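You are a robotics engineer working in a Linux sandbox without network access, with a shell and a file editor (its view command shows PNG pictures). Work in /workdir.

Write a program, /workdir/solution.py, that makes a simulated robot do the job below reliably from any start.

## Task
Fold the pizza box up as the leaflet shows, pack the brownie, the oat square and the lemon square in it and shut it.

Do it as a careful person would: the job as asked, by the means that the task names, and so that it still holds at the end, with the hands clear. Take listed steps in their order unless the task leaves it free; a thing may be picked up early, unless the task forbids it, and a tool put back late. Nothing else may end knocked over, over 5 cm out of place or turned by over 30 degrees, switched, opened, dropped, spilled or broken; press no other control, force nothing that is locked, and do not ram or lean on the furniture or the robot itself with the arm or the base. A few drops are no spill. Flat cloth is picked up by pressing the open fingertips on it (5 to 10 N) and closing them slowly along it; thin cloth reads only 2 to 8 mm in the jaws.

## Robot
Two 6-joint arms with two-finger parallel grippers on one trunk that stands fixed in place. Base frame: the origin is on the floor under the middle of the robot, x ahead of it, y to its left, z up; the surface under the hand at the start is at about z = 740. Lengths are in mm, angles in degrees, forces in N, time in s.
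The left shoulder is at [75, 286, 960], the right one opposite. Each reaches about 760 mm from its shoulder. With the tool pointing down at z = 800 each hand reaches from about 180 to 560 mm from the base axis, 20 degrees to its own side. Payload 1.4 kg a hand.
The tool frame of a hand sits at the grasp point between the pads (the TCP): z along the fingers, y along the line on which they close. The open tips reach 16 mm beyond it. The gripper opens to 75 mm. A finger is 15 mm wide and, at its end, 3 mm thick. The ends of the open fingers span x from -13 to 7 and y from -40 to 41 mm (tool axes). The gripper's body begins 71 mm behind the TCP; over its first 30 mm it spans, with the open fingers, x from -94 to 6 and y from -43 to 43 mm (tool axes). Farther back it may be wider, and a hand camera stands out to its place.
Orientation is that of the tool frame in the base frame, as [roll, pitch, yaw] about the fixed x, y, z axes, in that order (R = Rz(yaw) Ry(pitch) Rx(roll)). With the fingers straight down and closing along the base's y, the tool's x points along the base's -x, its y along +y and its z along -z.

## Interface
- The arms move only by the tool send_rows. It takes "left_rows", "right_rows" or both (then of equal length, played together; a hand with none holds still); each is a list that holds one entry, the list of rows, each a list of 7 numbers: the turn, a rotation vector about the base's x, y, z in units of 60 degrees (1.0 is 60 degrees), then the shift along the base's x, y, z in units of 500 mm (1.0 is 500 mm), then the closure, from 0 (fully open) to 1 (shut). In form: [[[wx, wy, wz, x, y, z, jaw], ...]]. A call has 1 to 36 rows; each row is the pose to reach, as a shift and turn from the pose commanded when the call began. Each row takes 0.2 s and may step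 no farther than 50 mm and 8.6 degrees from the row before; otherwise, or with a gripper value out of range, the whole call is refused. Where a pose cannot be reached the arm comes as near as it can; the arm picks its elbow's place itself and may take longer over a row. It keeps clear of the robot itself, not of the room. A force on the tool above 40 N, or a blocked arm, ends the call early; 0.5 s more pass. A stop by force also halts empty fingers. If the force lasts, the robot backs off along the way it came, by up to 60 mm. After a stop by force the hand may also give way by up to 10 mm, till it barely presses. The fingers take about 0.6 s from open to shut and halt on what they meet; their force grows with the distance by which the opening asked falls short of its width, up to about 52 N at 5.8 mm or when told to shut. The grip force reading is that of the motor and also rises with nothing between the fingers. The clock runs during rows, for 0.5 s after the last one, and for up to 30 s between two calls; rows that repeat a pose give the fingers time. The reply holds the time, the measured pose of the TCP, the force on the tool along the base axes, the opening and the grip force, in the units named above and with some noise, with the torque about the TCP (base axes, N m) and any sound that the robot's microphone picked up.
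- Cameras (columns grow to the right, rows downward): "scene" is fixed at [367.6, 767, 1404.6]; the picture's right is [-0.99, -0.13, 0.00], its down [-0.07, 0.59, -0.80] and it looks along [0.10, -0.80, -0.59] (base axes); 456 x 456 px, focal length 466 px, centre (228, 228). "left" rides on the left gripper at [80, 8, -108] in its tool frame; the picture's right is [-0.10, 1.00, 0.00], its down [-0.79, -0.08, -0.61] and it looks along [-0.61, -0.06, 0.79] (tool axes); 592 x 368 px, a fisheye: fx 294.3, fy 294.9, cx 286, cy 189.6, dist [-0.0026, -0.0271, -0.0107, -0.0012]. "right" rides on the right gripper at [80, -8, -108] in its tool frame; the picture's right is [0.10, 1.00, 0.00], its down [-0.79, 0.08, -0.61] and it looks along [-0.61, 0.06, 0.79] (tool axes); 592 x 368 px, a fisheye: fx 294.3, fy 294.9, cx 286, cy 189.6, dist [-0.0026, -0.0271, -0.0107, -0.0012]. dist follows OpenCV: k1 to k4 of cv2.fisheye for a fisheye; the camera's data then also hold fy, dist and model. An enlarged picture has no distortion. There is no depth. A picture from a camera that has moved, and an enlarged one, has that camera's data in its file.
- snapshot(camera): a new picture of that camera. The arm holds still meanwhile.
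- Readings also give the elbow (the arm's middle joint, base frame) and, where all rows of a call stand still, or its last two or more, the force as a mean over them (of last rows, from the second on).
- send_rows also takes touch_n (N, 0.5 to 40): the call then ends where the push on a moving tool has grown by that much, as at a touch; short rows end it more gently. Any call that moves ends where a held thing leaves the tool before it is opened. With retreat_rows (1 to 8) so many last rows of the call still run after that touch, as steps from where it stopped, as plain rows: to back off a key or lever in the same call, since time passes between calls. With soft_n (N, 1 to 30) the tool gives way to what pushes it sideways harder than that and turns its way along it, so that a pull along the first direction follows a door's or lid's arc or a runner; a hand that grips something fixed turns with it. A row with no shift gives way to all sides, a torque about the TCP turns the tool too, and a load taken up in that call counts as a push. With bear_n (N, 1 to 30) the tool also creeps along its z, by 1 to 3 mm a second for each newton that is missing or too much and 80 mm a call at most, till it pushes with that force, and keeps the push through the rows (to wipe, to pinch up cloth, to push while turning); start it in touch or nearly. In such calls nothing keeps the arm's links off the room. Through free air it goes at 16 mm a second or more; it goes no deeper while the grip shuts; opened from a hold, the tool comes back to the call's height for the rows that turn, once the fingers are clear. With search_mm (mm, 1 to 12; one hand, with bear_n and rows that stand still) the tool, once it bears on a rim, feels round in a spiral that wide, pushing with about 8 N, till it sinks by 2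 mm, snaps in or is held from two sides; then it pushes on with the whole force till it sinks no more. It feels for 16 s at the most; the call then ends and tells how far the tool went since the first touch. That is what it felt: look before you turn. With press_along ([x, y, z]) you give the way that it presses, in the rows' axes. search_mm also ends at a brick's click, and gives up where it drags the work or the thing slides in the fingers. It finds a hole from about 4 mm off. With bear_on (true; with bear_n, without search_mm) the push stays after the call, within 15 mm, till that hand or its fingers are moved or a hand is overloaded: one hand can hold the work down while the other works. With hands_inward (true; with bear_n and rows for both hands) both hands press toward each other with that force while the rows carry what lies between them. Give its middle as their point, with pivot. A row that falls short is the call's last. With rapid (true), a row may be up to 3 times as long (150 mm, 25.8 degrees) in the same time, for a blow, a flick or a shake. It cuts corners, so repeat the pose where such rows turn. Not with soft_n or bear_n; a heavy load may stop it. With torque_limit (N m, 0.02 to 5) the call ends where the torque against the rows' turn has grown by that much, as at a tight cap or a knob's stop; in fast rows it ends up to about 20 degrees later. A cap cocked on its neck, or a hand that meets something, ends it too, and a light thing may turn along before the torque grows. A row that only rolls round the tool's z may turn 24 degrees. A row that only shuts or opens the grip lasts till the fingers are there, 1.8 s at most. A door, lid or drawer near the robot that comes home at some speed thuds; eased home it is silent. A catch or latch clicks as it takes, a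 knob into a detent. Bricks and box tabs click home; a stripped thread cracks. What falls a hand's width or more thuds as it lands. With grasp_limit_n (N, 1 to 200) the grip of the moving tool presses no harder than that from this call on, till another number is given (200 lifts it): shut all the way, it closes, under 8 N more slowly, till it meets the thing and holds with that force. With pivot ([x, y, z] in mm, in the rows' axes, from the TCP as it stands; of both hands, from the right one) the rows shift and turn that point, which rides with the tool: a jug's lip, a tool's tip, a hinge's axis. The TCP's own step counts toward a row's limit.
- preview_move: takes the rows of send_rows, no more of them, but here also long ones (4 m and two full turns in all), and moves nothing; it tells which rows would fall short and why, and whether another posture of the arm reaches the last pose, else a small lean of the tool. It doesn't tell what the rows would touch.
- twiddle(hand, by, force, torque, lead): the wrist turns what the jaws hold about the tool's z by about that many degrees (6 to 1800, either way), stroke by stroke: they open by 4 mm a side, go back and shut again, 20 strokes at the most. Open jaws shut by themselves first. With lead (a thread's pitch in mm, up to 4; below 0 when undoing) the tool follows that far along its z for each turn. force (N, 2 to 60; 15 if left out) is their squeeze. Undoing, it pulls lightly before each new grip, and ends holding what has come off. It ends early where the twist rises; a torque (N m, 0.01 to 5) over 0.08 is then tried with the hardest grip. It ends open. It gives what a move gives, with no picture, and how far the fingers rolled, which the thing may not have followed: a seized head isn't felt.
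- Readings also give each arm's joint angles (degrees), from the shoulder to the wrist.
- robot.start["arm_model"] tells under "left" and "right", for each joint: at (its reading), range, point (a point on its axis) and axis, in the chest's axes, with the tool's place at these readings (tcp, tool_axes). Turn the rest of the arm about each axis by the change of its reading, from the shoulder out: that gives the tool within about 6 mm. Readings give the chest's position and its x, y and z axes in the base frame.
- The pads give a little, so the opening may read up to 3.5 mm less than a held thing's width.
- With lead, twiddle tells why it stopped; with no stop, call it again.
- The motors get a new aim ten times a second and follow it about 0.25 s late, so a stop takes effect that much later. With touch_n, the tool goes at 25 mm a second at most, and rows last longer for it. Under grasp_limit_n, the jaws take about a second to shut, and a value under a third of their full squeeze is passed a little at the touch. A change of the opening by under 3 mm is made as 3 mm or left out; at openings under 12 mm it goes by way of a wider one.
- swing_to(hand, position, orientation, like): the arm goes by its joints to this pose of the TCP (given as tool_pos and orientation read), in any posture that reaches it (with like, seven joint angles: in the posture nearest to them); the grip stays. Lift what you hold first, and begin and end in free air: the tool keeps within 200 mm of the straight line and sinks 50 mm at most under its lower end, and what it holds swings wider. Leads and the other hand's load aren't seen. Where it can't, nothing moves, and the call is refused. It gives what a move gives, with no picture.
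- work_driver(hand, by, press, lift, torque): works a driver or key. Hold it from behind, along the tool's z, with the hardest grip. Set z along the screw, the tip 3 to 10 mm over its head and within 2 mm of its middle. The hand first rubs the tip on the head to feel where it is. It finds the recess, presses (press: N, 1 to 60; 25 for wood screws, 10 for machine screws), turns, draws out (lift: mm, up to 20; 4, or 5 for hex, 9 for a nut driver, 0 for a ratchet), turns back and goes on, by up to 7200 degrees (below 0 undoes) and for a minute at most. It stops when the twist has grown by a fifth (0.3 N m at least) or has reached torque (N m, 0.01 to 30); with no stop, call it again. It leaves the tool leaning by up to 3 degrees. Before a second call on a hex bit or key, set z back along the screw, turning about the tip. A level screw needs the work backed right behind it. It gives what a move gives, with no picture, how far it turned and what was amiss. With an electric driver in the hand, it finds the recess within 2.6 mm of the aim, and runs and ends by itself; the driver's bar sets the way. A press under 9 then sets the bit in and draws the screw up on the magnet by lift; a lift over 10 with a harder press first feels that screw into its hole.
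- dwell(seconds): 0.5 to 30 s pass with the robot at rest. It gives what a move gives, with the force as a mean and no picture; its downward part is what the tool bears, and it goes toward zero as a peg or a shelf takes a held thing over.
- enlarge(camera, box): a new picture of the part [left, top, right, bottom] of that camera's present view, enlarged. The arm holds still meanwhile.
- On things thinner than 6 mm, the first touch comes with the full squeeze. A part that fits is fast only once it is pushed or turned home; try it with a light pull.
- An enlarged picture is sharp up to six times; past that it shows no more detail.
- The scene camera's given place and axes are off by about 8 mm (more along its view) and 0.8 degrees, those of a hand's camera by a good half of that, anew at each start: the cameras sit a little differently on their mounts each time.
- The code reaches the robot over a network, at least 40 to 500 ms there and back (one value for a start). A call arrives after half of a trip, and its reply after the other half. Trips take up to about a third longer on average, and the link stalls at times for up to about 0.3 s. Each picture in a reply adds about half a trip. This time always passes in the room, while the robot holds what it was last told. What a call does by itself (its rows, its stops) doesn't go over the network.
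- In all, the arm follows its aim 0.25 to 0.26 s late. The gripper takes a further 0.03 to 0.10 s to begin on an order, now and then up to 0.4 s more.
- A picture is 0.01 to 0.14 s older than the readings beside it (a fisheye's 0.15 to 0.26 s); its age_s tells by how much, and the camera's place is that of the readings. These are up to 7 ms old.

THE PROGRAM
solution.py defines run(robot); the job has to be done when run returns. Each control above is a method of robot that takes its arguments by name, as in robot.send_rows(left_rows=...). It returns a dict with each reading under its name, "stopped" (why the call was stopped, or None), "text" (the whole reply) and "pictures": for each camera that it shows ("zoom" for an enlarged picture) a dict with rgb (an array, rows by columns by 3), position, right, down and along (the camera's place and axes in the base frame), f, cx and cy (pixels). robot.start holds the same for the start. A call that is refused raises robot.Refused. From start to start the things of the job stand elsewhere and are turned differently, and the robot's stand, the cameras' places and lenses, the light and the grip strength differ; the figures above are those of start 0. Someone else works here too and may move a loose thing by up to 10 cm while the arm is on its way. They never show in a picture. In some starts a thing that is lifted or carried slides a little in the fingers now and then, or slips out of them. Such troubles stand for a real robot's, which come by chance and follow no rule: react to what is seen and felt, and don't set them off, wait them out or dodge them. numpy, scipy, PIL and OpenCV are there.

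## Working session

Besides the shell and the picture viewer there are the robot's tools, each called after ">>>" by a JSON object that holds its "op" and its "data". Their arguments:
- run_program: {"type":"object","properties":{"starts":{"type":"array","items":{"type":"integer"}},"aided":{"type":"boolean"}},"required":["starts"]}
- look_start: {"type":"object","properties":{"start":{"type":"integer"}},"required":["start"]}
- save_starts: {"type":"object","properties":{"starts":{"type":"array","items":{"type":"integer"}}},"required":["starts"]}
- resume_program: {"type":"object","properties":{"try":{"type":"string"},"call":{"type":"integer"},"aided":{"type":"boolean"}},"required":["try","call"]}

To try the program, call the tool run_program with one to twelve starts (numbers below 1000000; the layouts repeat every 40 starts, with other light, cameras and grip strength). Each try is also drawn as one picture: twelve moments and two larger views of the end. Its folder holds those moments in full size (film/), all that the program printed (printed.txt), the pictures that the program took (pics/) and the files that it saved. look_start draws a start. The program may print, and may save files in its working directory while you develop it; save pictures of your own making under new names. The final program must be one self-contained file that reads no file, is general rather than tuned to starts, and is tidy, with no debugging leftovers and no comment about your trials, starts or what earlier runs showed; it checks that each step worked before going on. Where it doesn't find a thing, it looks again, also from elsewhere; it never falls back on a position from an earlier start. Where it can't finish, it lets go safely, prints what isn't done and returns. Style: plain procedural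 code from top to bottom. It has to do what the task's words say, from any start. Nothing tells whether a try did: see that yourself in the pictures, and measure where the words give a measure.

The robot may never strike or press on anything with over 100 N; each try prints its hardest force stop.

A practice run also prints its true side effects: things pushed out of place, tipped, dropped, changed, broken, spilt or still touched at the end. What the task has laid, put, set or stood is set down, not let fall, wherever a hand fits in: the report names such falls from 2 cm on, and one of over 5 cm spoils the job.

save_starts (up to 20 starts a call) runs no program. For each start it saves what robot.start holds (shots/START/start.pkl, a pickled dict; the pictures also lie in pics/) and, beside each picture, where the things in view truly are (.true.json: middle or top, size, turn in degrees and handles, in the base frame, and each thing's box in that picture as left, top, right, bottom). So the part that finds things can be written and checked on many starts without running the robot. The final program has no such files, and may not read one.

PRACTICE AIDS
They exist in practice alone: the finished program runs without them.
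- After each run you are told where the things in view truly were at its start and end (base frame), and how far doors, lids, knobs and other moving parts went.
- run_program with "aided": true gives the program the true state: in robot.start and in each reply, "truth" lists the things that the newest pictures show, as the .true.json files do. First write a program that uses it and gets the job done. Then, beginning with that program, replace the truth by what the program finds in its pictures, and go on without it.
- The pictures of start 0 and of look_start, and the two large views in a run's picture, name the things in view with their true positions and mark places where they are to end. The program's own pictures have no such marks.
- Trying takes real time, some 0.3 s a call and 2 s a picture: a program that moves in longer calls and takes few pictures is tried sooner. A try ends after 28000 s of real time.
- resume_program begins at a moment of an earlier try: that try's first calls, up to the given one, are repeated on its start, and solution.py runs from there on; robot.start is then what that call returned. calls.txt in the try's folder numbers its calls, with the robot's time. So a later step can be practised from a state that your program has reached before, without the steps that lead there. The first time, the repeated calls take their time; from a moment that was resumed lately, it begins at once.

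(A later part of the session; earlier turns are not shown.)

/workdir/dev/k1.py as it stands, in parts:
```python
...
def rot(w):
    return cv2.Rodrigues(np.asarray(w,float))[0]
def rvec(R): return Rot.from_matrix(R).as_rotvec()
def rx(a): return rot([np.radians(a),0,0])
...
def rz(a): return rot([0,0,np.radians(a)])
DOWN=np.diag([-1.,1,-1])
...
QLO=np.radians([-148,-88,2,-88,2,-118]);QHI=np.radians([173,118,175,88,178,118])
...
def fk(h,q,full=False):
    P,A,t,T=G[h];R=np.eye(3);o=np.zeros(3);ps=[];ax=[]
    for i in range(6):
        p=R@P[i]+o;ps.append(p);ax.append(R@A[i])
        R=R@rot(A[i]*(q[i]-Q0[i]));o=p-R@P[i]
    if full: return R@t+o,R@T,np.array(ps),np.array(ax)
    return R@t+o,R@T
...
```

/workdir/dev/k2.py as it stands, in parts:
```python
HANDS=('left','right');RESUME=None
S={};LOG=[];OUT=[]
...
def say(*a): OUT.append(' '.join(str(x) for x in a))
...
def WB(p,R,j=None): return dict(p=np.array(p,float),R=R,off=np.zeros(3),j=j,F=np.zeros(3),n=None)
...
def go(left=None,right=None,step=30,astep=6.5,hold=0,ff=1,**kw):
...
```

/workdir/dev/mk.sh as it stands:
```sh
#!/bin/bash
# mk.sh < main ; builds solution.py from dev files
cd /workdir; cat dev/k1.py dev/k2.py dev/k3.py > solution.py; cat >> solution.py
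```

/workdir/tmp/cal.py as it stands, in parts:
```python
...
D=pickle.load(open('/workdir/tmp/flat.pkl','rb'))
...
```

View /workdir/tmp/a.png

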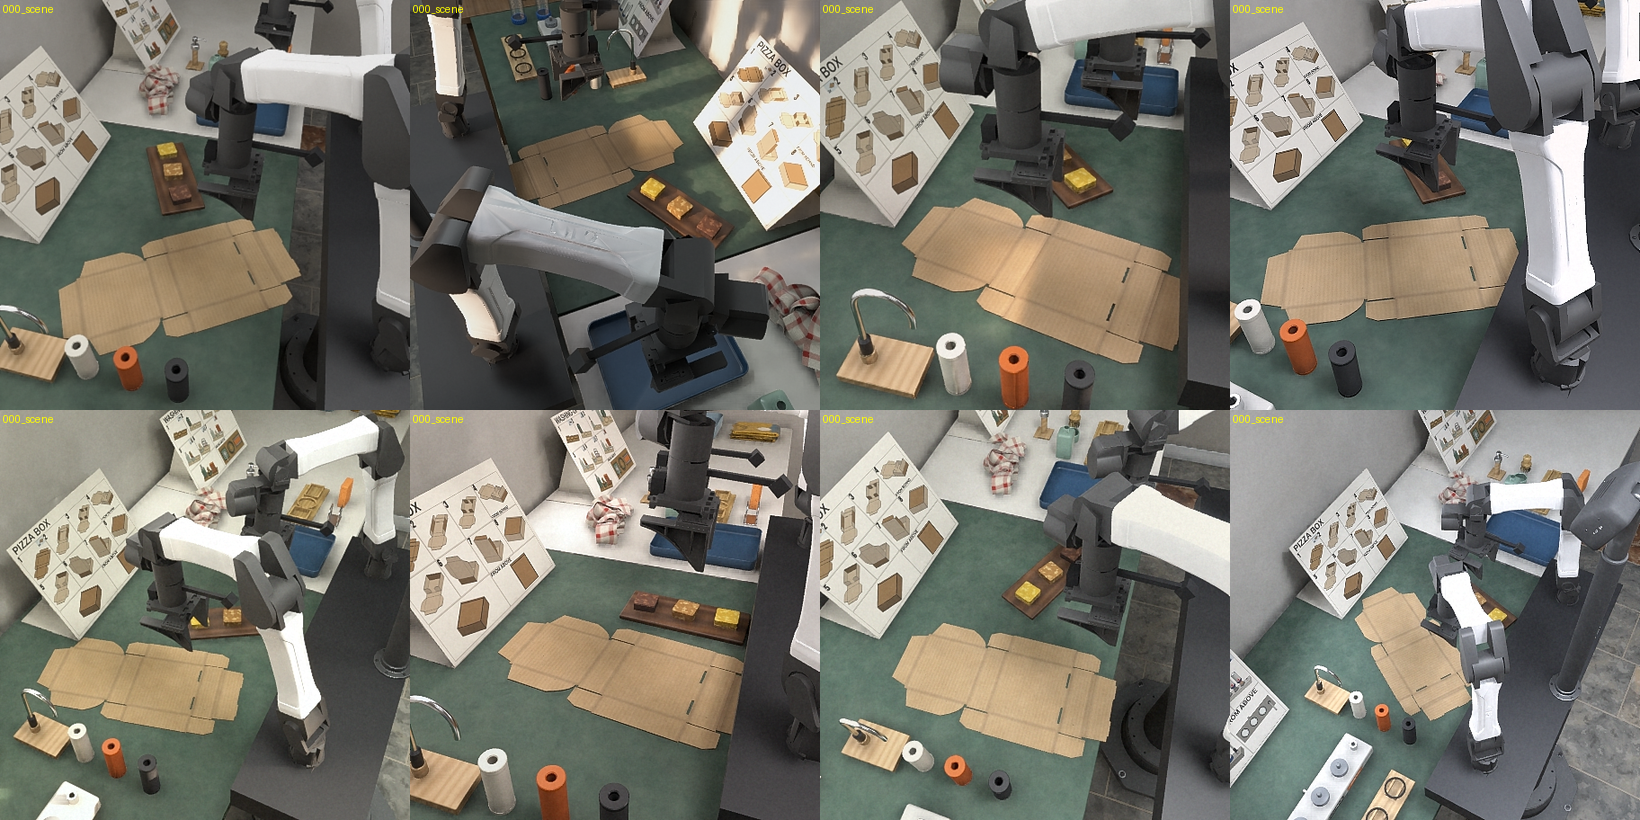

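```bash
cd /workdir; cat > dev/k4.py <<'E'
TOOL=np.array([[0,0,1],[0,1,0],[-1,0,0.]])
def aik(h,p,R):
    s=1 if h=='left' else -1
    c=p+R@np.array([-44,0,-166.3])-[60,300*s,960]
    az=np.arctan2(c[...,1],c[...,0]);ca,sa=np.cos(az)[...,None],np.sin(az)[...,None]
    M=R@TOOL.T;m0=ca*M[...,0,:]+sa*M[...,1,:];m1=ca*M[...,1,:]-sa*M[...,0,:]
    pitch=np.arctan2(-M[...,2,0],m0[...,0]);pitch=(pitch+np.pi/2)%(2*np.pi)-np.pi/2
    r=np.hypot(c[...,0],c[...,1])-20-74*np.cos(pitch);z=c[...,2]+74*np.sin(pitch);d=np.hypot(r,z)
    a2=np.arctan2(r,z)-np.arccos(np.clip((264**2+d*d-252.24**2)/(528*d),-1,1))
    a3=np.arctan2(r-264*np.sin(a2),z-264*np.cos(a2))%(2*np.pi)-np.radians(76.24)
    q=np.stack([-s*az,a2,a3-a2+np.pi/2,pitch-a3,np.pi/2+s*np.arcsin(np.clip(m1[...,0],-1,1)),-s*np.arctan2(-m1[...,2],m1[...,1])],-1)
    return q,np.minimum(np.degrees(np.minimum(q-QLO,QHI-q)).min(-1),(514-d)/2)
E
cat > tmp/t3.py <<'E'
exec(open('/workdir/dev/k1.py').read());exec(open('/workdir/dev/k4.py').read())
rng=np.random.default_rng(0)
for h in('left','right'):
    e=[]
    for i in range(200):
        q=np.radians([rng.uniform(-60,60),rng.uniform(0,100),rng.uniform(30,160),rng.uniform(-60,85),rng.uniform(20,160),rng.uniform(-110,110)])
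        p,R=fk(h,q);e.append(abs(aik(h,p,R)[0]-q).max())
    print(np.sort(e)[[100,150,180,199]]*1000)
E
python3 tmp/t3.py; sed -i 's#dev/k3.py >#dev/k3.py dev/k4.py >#' dev/mk.sh; dev/mk.sh <<'E'
def main():
    go(left=WB([400,260,880],DOWN,0),right=WB([400,-300,880],DOWN,0))
    rng=np.random.default_rng(1);D=[];N=24
    P0={h:fk(h,S[h]['q']) for h in HANDS}
    def line(h,p,R):
        p0,R0=P0[h];v=rvec(R@R0.T);t=np.arange(1,N+1)/N
        ps=p0+(p-p0)*t[:,None];Rs=Rot.from_rotvec(v*t[:,None]).as_matrix()@R0
        return ps,Rs,aik(h,ps,Rs)[1].min()>1,[[*(np.degrees(v*k)/60),*((p-p0)*k/500),0] for k in t]
    def ori(m):
        a=rng.uniform(0,360);return rz(a)@rx(m*rng.uniform()**.7)@rz(-a)@rz(rng.uniform(-150,150))@DOWN
    t0=time.time()
    while len(D)<350:
        ps,Rs,ok,rows=line('left',np.array([rng.uniform(90,280),rng.uniform(-60,400),rng.uniform(745,860)]),ori(65))
        if ok: D.append((ps,Rs,None,None,S['robot'].preview_move(left_rows=[rows])['text']))
    while len(D)<900:
        c=np.array([rng.uniform(300,500),rng.uniform(-50,220),rng.uniform(745,820)])
        a=line('left',c+rng.normal(0,[60,40,25]),ori(55));b=line('right',c+rng.normal(0,[60,40,25]),ori(55))
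        if a[2] and b[2]: D.append((a[0],a[1],b[0],b[1],S['robot'].preview_move(left_rows=[a[3]],right_rows=[b[3]])['text']))
    pickle.dump(D,open('prev.pkl','wb'));say(time.time()-t0)
E
```

```text
[   0.     0.     0.  6283.2]
[0. 0. 0. 0.]
```

>>> {"op": "run_program", "data": {"starts": [34], "aided": true}}

```text
start 34: the program ran to its end; ended at 95 s after 901 calls; force stops 0; side effects: none; picture: runs/019_start34/film.png
truly, at the start (base frame, mm): pizza box middle [347.0, 99.0, 741.0], turned -90.0 degrees; brownie middle [446.0, -125.0, 761.0], turned 171.0 degrees; pizza box inside top [348.0, 99.0, 743.0], turned -90.0 degrees; oat square middle [426.0, -213.0, 761.0], turned 161.0 degrees; lemon square middle [407.0, -301.0, 761.0], turned 170.0 degrees; pizza box right front ear middle [239.0, -1.0, 741.0], turned to -0.0 degrees (shut 90.0, open 0.0); pizza box front wall middle [241.0, 99.0, 741.0], turned to -0.0 degrees (shut 90.0, open 0.0); pizza box wall top middle [215.0, 99.0, 741.0], turned to -0.0 degrees (shut 90.0, open 0.0); pizza box right side middle [347.0, -2.0, 741.0], turned to 0.0 degrees (shut 90.0, open 0.0); pizza box inner wall middle [188.0, 99.0, 741.0], turned to -0.0 degrees (shut 90.0, open 0.0); pizza box left front ear middle [239.0, 199.0, 741.0], turned to -0.0 degrees (shut 90.0, open 0.0); pizza box left side middle [347.0, 199.0, 741.0], turned to 0.0 degrees (shut 90.0, open 0.0); pizza box right back ear middle [451.0, -1.0, 741.0], turned to 0.0 degrees (shut 90.0, open 0.0); pizza box back wall middle [452.0, 99.0, 741.0], turned to -0.0 degrees (shut 90.0, open 0.0); serving board middle [426.0, -213.0, 746.0], turned 167.0 degrees; pizza box left back ear middle [451.0, 199.0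, 741.0], turned to 0.0 degrees (shut 90.0, open 0.0)
truly, at the end (base frame, mm): pizza box middle [347.0, 99.0, 741.0], turned -90.0 degrees; brownie middle [446.0, -125.0, 761.0], turned 171.0 degrees; pizza box inside top [348.0, 99.0, 743.0], turned -90.0 degrees; oat square middle [426.0, -213.0, 761.0], turned 161.0 degrees; lemon square middle [407.0, -301.0, 761.0], turned 170.0 degrees; carbon cartridge middle [389.0, 345.0, 790.0], turned -90.0 degrees; mineral cartridge middle [474.0, 345.0, 790.0], turned -90.0 degrees; pizza box left back ear middle [451.0, 199.0, 741.0], turned to 0.0 degrees (shut 90.0, open 0.0); pizza box left side middle [347.0, 199.0, 741.0], turned to 0.0 degrees (shut 90.0, open 0.0); serving board middle [426.0, -213.0, 746.0], turned 167.0 degrees; sediment cartridge middle [559.0, 345.0, 790.0], turned -90.0 degrees; pizza box back wall middle [452.0, 99.0, 741.0], turned to -0.0 degrees (shut 90.0, open 0.0); pizza box left lid wing middle [555.0, 189.0, 741.0], turned to 0.0 degrees (shut 90.0, open 0.0); pizza box left front ear middle [239.0, 199.0, 741.0], turned to -0.0 degrees (shut 90.0, open 0.0); pizza box lid middle [552.0, 99.0, 741.0], turned to -0.0 degrees (shut 90.0, open 0.0); pizza box front wall middle [241.0, 99.0, 741.0], turned to -0.0 degrees (shut 90.0, open 0.0)
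truly, parts that move: pizza box right front ear turns from 90 (shut) to 0 (open) degrees: -0 at the start, -0 to -0 on the way, -0 at the end; pizza box front wall turns from 90 (shut) to 0 (open) degrees: -0 at the start, -0 to -0 on the way, -0 at the end; pizza box wall top turns from 90 (shut) to 0 (open) degrees: -0 at the start, -0 to -0 on the way, -0 at the end; pizza box right side turns from 90 (shut) to 0 (open) degrees: 0 at the start, 0 to 0 on the way, 0 at the end; pizza box inner wall turns from 90 (shut) to 0 (open) degrees: -0 at the start, -0 to -0 on the way, -0 at the end; pizza box left front ear turns from 90 (shut) to 0 (open) degrees: -0 at the start, -0 to -0 on the way, -0 at the end; pizza box left side turns from 90 (shut) to 0 (open) degrees: 0 at the start, 0 to 0 on the way, 0 at the end; pizza box right back ear turns from 90 (shut) to 0 (open) degrees: 0 at the start, 0 to 0 on the way, 0 at the end
```

```bash
cd /workdir; R=$(ls -dt runs/* | head -1); cat $R/out.txt; python3 - <<E
import pickle,re,collections
D=pickle.load(open('$R/prev.pkl','rb'))
for i in (0,1,2,3,400,401,402): print(D[i][4][:420],'\n')
print(collections.Counter(m for d in D for m in set(re.findall(r'row \d+: ([^;]*);',d[4]))))
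E
```

```text
282.38920736312866
left hand would fall short: row 22, 23, 24 (row 22: the arm would meet the robot's body; short by 6.0 mm and 1.0 degrees; no clear posture reaches the last pose from here; it does with the tool turned by [5.0, 12.0, 7.0] degrees about the base axes) 

left hand would fall short: row 21, 22, 23, 24 (row 21: the arm would meet the robot's body; short by 8.0 mm and 1.0 degrees; no clear posture reaches the last pose from here) 

left hand would fall short: row 16, 17, 18, 19, 20, 21, 22, 23, 24 (row 16: the arm would meet the robot's body; short by 5.0 mm and 1.0 degrees; no clear posture reaches the last pose from here) 

left hand would fall short: row 16, 17, 18, 19, 20, 21, 22, 23, 24 (row 16: the arm would meet the robot's body; short by 9.0 mm and 2.0 degrees; no clear posture reaches the last pose from here) 

left hand would fall short: row 21, 22 (row 21: the arm would meet the other arm; short by 8.0 mm and 3.0 degrees; another posture of the arm reaches the last pose)
right hand would fall short: row 17, 18, 19, 20, 21 (row 17: the arm would meet the other arm; short by 10.0 mm and 3.0 degrees; another posture of the arm reaches the last pose) 

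left hand would fall short: row 23, 24 (row 23: the arm would meet the other arm; short by 5.0 mm and 2.0 degrees; another posture of the arm reaches the last pose)
right hand would fall short: row 24 (row 24: the arm would meet the other arm; short by 9.0 mm and 1.0 degrees; another posture of the arm reaches the last pose) 

left hand would fall short: row 14, 15 (row 14: the arm would meet the other arm; short by 3.0 mm and 4.0 degrees; another posture of the arm reaches the last pose)
right hand would fall short: row 14, 15 (row 14: the arm would meet the other arm; short by 8.0 mm and 3.0 degrees; another posture of the arm reaches the last pose) 

Counter({'the arm would meet the other arm': 308, "the arm would meet the robot's body": 275})
```

```bash
cd /workdir; cat > tmp/t4.py <<'E'
exec(open('/workdir/dev/k1.py').read());exec(open('/workdir/dev/k4.py').read())
import re
D=pickle.load(open('/workdir/runs/019_start34/prev.pkl','rb'))
pts=[]
for ps,Rs,_,_,t in D[:350]:
    m=re.search(r'row (\d+): the arm would meet the robot',t)
    if not m or int(m[1])<2: continue
    k=int(m[1])-2;p,R=ps[k],Rs[k];q=aik('left',p,R)[0];_,_,J,A=fk('left',q,True)
    pts.append((p,R,q,J))
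pickle.dump(pts,open('tmp/bd.pkl','wb'))
names={'tcp':(0,0,0),'cam':(80,8,-108),'g60':(-44,0,-60),'g100':(-44,0,-100),'wrist':(-44,0,-166)}
W,H=380,380;M=np.full((H*2,W*6,3),255,'u1')
for i,(n,o) in enumerate(list(names.items())+[('j4',None)]):
    for p,R,q,J in pts:
        c=J[3] if o is None else p+R@np.array(o);col=(255,0,0) if abs(c[1]-300)<120 else (0,0,255)
        cv2.circle(M,(int(i*W+c[0]),int(1100-c[2])),2,col,-1);cv2.circle(M,(int(i*W+c[0]),int(H+(500-c[1])*.55)),2,col,-1)
    cv2.putText(M,n,(i*W+5,15),0,.5,(0,0,0))
    for x in range(0,380,50): cv2.line(M,(i*W+x,0),(i*W+x,2*H),(200,200,200) if x else (0,0,0))
for z in range(750,1100,50): cv2.line(M,(0,1100-z),(6*W,1100-z),(200,200,200))
cv2.imwrite('tmp/a.png',M[...,::-1])
E
python3 tmp/t4.py
```

```text
(no output)
```

View /workdir/tmp/a.png

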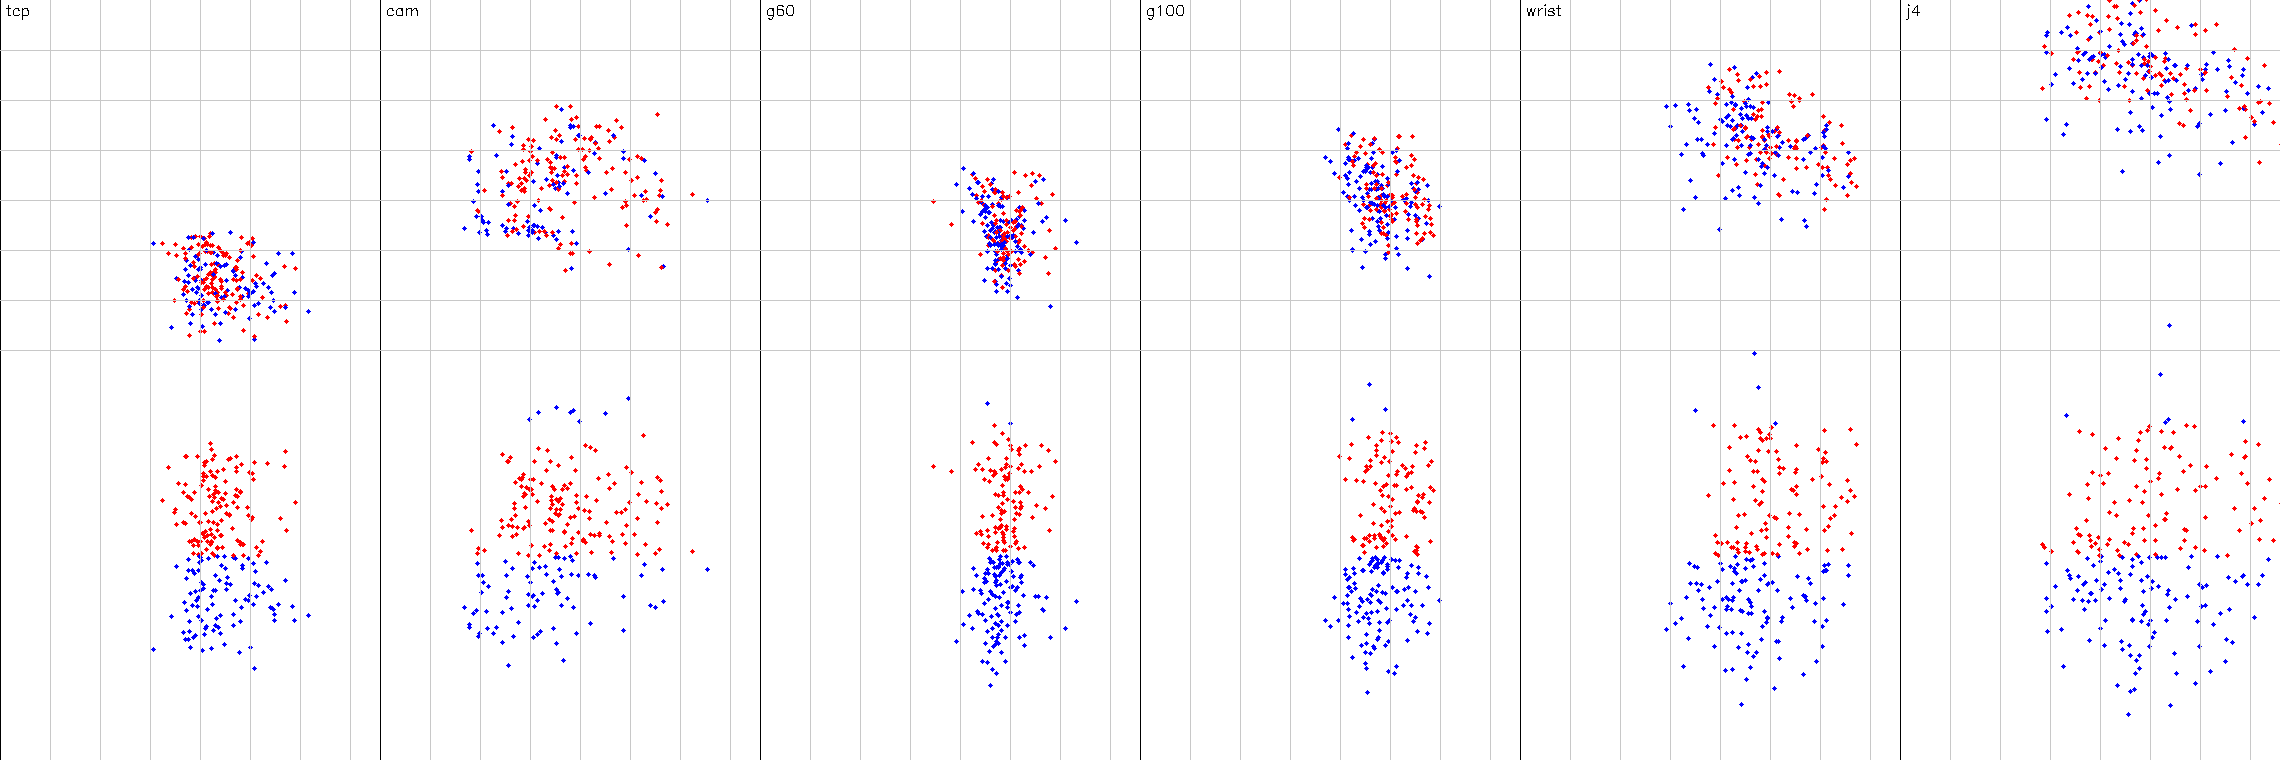

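```bash
cd /workdir; cat > tmp/t5.py <<'E'
exec(open('/workdir/dev/k1.py').read());exec(open('/workdir/dev/k4.py').read())
import re
from scipy.optimize import least_squares
D=pickle.load(open('/workdir/runs/019_start34/prev.pkl','rb'))
# groups: 0 tip,1 finger,2 finger root,3 heel,4 rail,5 body,6 cam,7 stalk,8 motor,9 link,10 forearm,11 upper
def balls(h,p,R,camo):
    s=1 if h=='left' else -1
    q=aik(h,p,R)[0];_,_,J,A=fk(h,q,True);C=p+R@[-44,0,-166.3]
    L=[]
    for y in(1,-1): L+=[(0,39*y,8,0),(-8,42*y,-15,1),(-15,46*y,-44,2),(-50,47*y,-50,3),(-82,48*y,-56,3),(-20,22*y,-78,4),(-68,22*y,-78,4)]
    L+=[(-44,0,-105,5),(-44,0,-135,5),(-44,0,-166,5),(camo[0],8*s,camo[1],6),(20,4*s,-118,7),(55,6*s,-119,7)]
    L=np.array(L);P=list(p+L[:,:3]@R.T);g=list(L[:,3].astype(int))
    up=A[4]*s;P+=[C+up*35,C+up*65];g+=[8,8]
    P+=[J[3],(J[3]+C)/2+up*30];g+=[9,9]
    f=np.cross(A[3],J[3]-J[2]);e=J[2]+rot(A[3]*np.radians(13.76))@(J[3]-J[2])*0
    d=rot(A[3]*np.radians(13.76))@(J[3]-J[2]);d/=np.linalg.norm(d)
    for t in(50,100,150,200,245): P.append(J[3]-d*t);g.append(10)
    for t in(0,.25,.5,.75,1): P.append(J[1]+(J[2]-J[1])*t);g.append(11)
    return np.array(P),np.array(g)
r0=np.array([7,13,20,15,26,32,20,8,30,38,35,40.])
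for camo in((80,-108),(92,-120),(100,-125)):
    X=[];Y=[]
    for ps,Rs,_,_,t in D[:350]:
        m=re.search(r'row (\d+): the arm would meet the robot',t);k=int(m[1])-1 if m else 24
        for i,y in((k-1,1),(k-3,1),(k,-1)):
            if 0<=i<24: P,g=balls('left',ps[i],Rs[i],camo);X.append(P);Y.append(y)
    X=np.array(X);Y=np.array(Y)
    def cl(x):
        r=x[g];a=X[:,:-5];r=r[:-5]
        d=np.hypot(np.maximum(a[...,0]-x[12],0),np.maximum(np.maximum(a[...,2]-x[13],x[14]-a[...,2]),0))-r
        d2=np.hypot(a[...,0]-60,a[...,1]-300)-x[15]-r
        d3=np.hypot(a[...,0],a[...,1])-x[16]-r
        return np.minimum(np.minimum(d,d2),d3)[:,:27].min(1),np.minimum(np.minimum(d,d2),d3)[:,:27].argmin(1)
    x0=np.r_[r0+12,165,835,700,45,30]
    x=least_squares(lambda x:np.r_[np.logaddexp(0,-Y*cl(x)[0]/2),(x-x0)/30],x0,loss='soft_l1').x
    c,a=cl(x);print(camo,x,'wrong',(Y*c<0).mean().round(3),np.sort(c[Y<0])[-12:],np.sort(c[Y>0])[:6],np.bincount(g[a[Y<0]]))
    X=[];Y=[]
    for ps,Rs,p2,R2,t in D[350:]:
        m=[int(a) for a in re.findall(r'row (\d+): the arm would meet the other',t)];k=min(m)-1 if m else 24
        if 'body' in t: continue
        for i,y in((k-2,1),(k,-1)):
            if 0<=i<24:
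                A_,g=balls('left',ps[i],Rs[i],camo);B_,g=balls('right',p2[i],R2[i],camo)
                X.append(np.linalg.norm(A_[:,None]-B_[None],axis=-1));Y.append(y)
    X=np.array(X);Y=np.array(Y)
    cl=lambda x:(X-x[g][:,None]-x[g][None]).reshape(len(X),-1).min(1)
    x=least_squares(lambda x:np.r_[np.logaddexp(0,-Y*cl(x)/3),(x-r0-8)/20],r0+8,loss='soft_l1').x;c=cl(x)
    print('  arms',x,'wrong',(Y*c<0).mean().round(3),np.sort(c[Y<0])[-15:],np.sort(c[Y>0])[:6])
E
python3 tmp/t5.py
```

```text
(80, -108) [ -1.1  -0.    1.5 -13.3  11.6   7.5   1.9   3.5  21.7   6.9 -71.1  52.  187.5 863.3 700.   78.8  30. ] wrong 0.147 [ 1.1  1.1  1.2  2.1  2.3  2.6  2.6  3.2  3.9  6.5  7.4 11.9] [-3.5 -3.1 -2.5 -1.9 -1.9 -1.9] [26 53 65  0 34  1 50  2  1  0  2]
  arms [ -4.    7.8   0.1   8.2 -53.3   0.3  -6.7  15.4  41.5  -9.8   1.5  70.3] wrong 0.16 [11.5 12.1 12.5 13.9 14.5 14.7 14.9 16.1 17.  17.3 19.5 21.9 22.1 24.9 27. ] [-57.  -55.5 -52.1 -46.6 -41.8 -41.8]
(92, -120) [  8.3  14.3  21.5   0.3  39.7  17.9  13.4  11.2  33.3  28.1 -49.8  52.  161.  857.3 700.   57.   30. ] wrong 0.073 [2.8 2.9 3.1 3.2 3.2 3.6 4.  4.7 4.7 6.  9.1 9.7] [-8.5 -8.5 -8.3 -6.3 -5.8 -5.5] [75 17 43  0 46  0 49  2  1  0  1]
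  arms [ -6.6   4.8   5.    8.3 -49.   14.6  10.8   4.6  40.9 -10.7   0.6  72.7] wrong 0.15 [10.2 11.6 12.3 12.7 12.7 13.2 14.3 15.1 15.9 16.3 16.6 16.7 18.4 22.7 25.4] [-55.9 -54.3 -50.9 -45.4 -40.7 -40.7]
(100, -125) [ 18.7  25.1  32.2  16.1  51.9  32.4  18.8  20.5  40.7  40.7 -37.8  52.  150.  852.8 700.   43.5  30. ] wrong 0.072 [2.8 3.2 3.3 3.6 4.2 4.2 4.3 4.4 4.5 4.9 5.4 9.3] [-16.2  -9.2  -8.9  -8.2  -5.6  -5.4] [75 16 43  0 50  0 46  3  1]
  arms [ -6.3   4.7   4.5   8.4 -52.3  10.2   4.2  10.4  40.8 -11.4  -0.1  71.9] wrong 0.15 [11.3 11.7 12.4 12.8 13.2 13.2 13.6 13.8 15.2 16.4 16.6 17.  18.5 22.6 25.4] [-55.7 -54.2 -50.8 -45.3 -40.6 -40.5]
```

```bash
cd /workdir; cat > tmp/t6.py <<'E'
src=open('tmp/t5.py').read();exec(src[:src.index('for camo in')])
camo=(92,-120)
P0={'left':(np.array([400,260,880.]),DOWN),'right':(np.array([400,-300,880.]),DOWN)}
for mode in('static','both'):
  for hh in('left','right'):
    X=[];Y=[]
    for ps,Rs,p2,R2,t in D[350:]:
        if 'body' in t: continue
        l=[x for x in t.split('\n') if x.startswith(hh)]
        m=re.search(r'row (\d+): the arm would meet the other',l[0]) if l else None;k=int(m[1])-1 if m else 24
        for i,y in((k-1,1),(k,-1)):
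            if 0<=i<24:
                a=(ps[i],Rs[i]);b=(p2[i],R2[i])
                if mode=='static':
                    if hh=='left': b=P0['right']
                    else: a=P0['left']
                A_,g=balls('left',*a,camo);B_,g=balls('right',*b,camo)
                X.append(np.linalg.norm(A_[:,None]-B_[None],axis=-1));Y.append(y)
    X=np.array(X);Y=np.array(Y)
    cl=lambda x:(X-x[g][:,None]-x[g][None]).reshape(len(X),-1).min(1)
    c=cl(r0);print(mode,hh,np.percentile(c[Y<0],[1,10,50,90,99]),np.percentile(c[Y>0],[1,10,50]),(Y<0).sum())
E
python3 tmp/t6.py
```

```text
static left [124.6 162.1 233.8 315.2 353.6] [119.4 165.  250. ] 277
static right [ 26.7  64.5 143.6 223.3 260.7] [-10.4  40.6 131.3] 283
both left [-39.7 -30.  -15.2   3.6  11.7] [-53.9 -31.9  -4. ] 277
both right [-37.9 -32.4 -17.7  -0.4   9.9] [-53.6 -30.5  -5.8] 283
```

```bash
cd /workdir; cat > tmp/t6.py <<'E'
src=open('tmp/t5.py').read();exec(src[:src.index('for camo in')])
camo=(92,-120);X=[];Y=[];K=[]
for ps,Rs,p2,R2,t in D[350:]:
    if 'body' in t: continue
    m=[int(a) for a in re.findall(r'row (\d+): the arm would meet the other',t)];k=min(m)-1 if m else 24
    for i,y in[(j,1) for j in range(max(0,k-12),k,1)]+[(k,-1)]:
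        if 0<=i<24:
            A_,g=balls('left',ps[i],Rs[i],camo);B_,g=balls('right',p2[i],R2[i],camo)
            d=np.linalg.norm(A_[:,None]-B_[None],axis=-1)-r0[g][:,None]-r0[g][None]
            M=np.array([[d[g==a][:,g==b].min() for b in range(12)] for a in range(12)]);X.append(np.minimum(M,M.T));Y.append(y)
X=np.array(X);Y=np.array(Y)
T=X[Y>0].min(0);np.set_printoptions(precision=0);print(T.clip(-99,99).astype(int))
c=(X[Y<0]-T).reshape((Y<0).sum(),-1);print(np.percentile(c.min(1),[10,50,75,90,99]))
import collections;print(collections.Counter(tuple(int(v) for v in sorted(divmod(a,12))) for a in c.argmin(1)).most_common(12))
E
python3 tmp/t6.py
```

```text
[[-10 -15 -15 -18 -28  -5  -5   7   1  42  99  99]
 [-15 -18 -30 -18 -30 -22  -2  -4 -25  14  88  99]
 [-15 -30 -33 -33 -41 -38 -17 -15 -35 -20  65  99]
 [-18 -18 -33 -26 -36 -38 -29 -19 -41  -7  31  99]
 [-28 -30 -41 -36 -47 -53 -40 -25 -46 -41  30  99]
 [ -5 -22 -38 -38 -53 -54 -45 -30 -58 -60 -19  70]
 [ -5  -2 -17 -29 -40 -45 -28 -21 -39 -30 -22  33]
 [  7  -4 -15 -19 -25 -30 -21  -7 -29 -28   7  73]
 [  1 -25 -35 -41 -46 -58 -39 -29 -47 -54 -49  49]
 [ 42  14 -20  -7 -41 -60 -30 -28 -54 -73 -65   5]
 [ 99  88  65  31  30 -19 -22   7 -49 -65 -61  -8]
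 [ 99  99  99  99  99  70  33  73  49   5  -8  93]]
[ 5. 22. 37. 46. 61.]
[((3, 4), 45), ((3, 3), 32), ((8, 8), 32), ((1, 3), 27), ((3, 5), 16), ((6, 8), 15), ((2, 3), 14), ((3, 9), 12), ((8, 9), 11), ((0, 2), 8), ((1, 4), 6), ((2, 4), 6)]
```

```bash
cd /workdir; ls; ls dev tmp runs; cat dev/mk.sh dev/show.sh
```

```text
dev
pics
runs
shots
solution.py
start0
tmp
dev:
flatfit.py
k1.py
k2.py
k3.py
k4.py
kin.py
lib0.py
m.py
mk.sh
show.sh
vis0.py

runs:
003_start5
004_start5
005_start1
006_start13
006_start34
006_start35
007_start34
008_start34
009_start34
010_start34
011_start34
012_start34
013_start34
014_start0
015_start34
016_start34
017_start34
018_start34
019_start34

tmp:
a.png
b.png
bd.pkl
cal.py
flat.pkl
lay.pkl
lay.py
montage.py
ortho.png
scene0.png
scene12.png
scene24.png
stiff.py
stiff2.py
t1.py
t2.py
t3.py
t4.py
t5.py
t6.py
#!/bin/bash
# mk.sh < main ; builds solution.py from dev files
cd /workdir; cat dev/k1.py dev/k2.py dev/k3.py dev/k4.py > solution.py; cat >> solution.py
#!/bin/bash
# show.sh cols scale [skip]
cd /workdir; R=$(ls -dt runs/* | head -1); echo $R; cat $R/out.txt; F=$(ls $R/pics/*.png | grep -v /000_ | tail -n +${3:-1}); [ -n "$F" ] && dev/m.py tmp/a.png ${1:-3} ${2:-1} $F
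```

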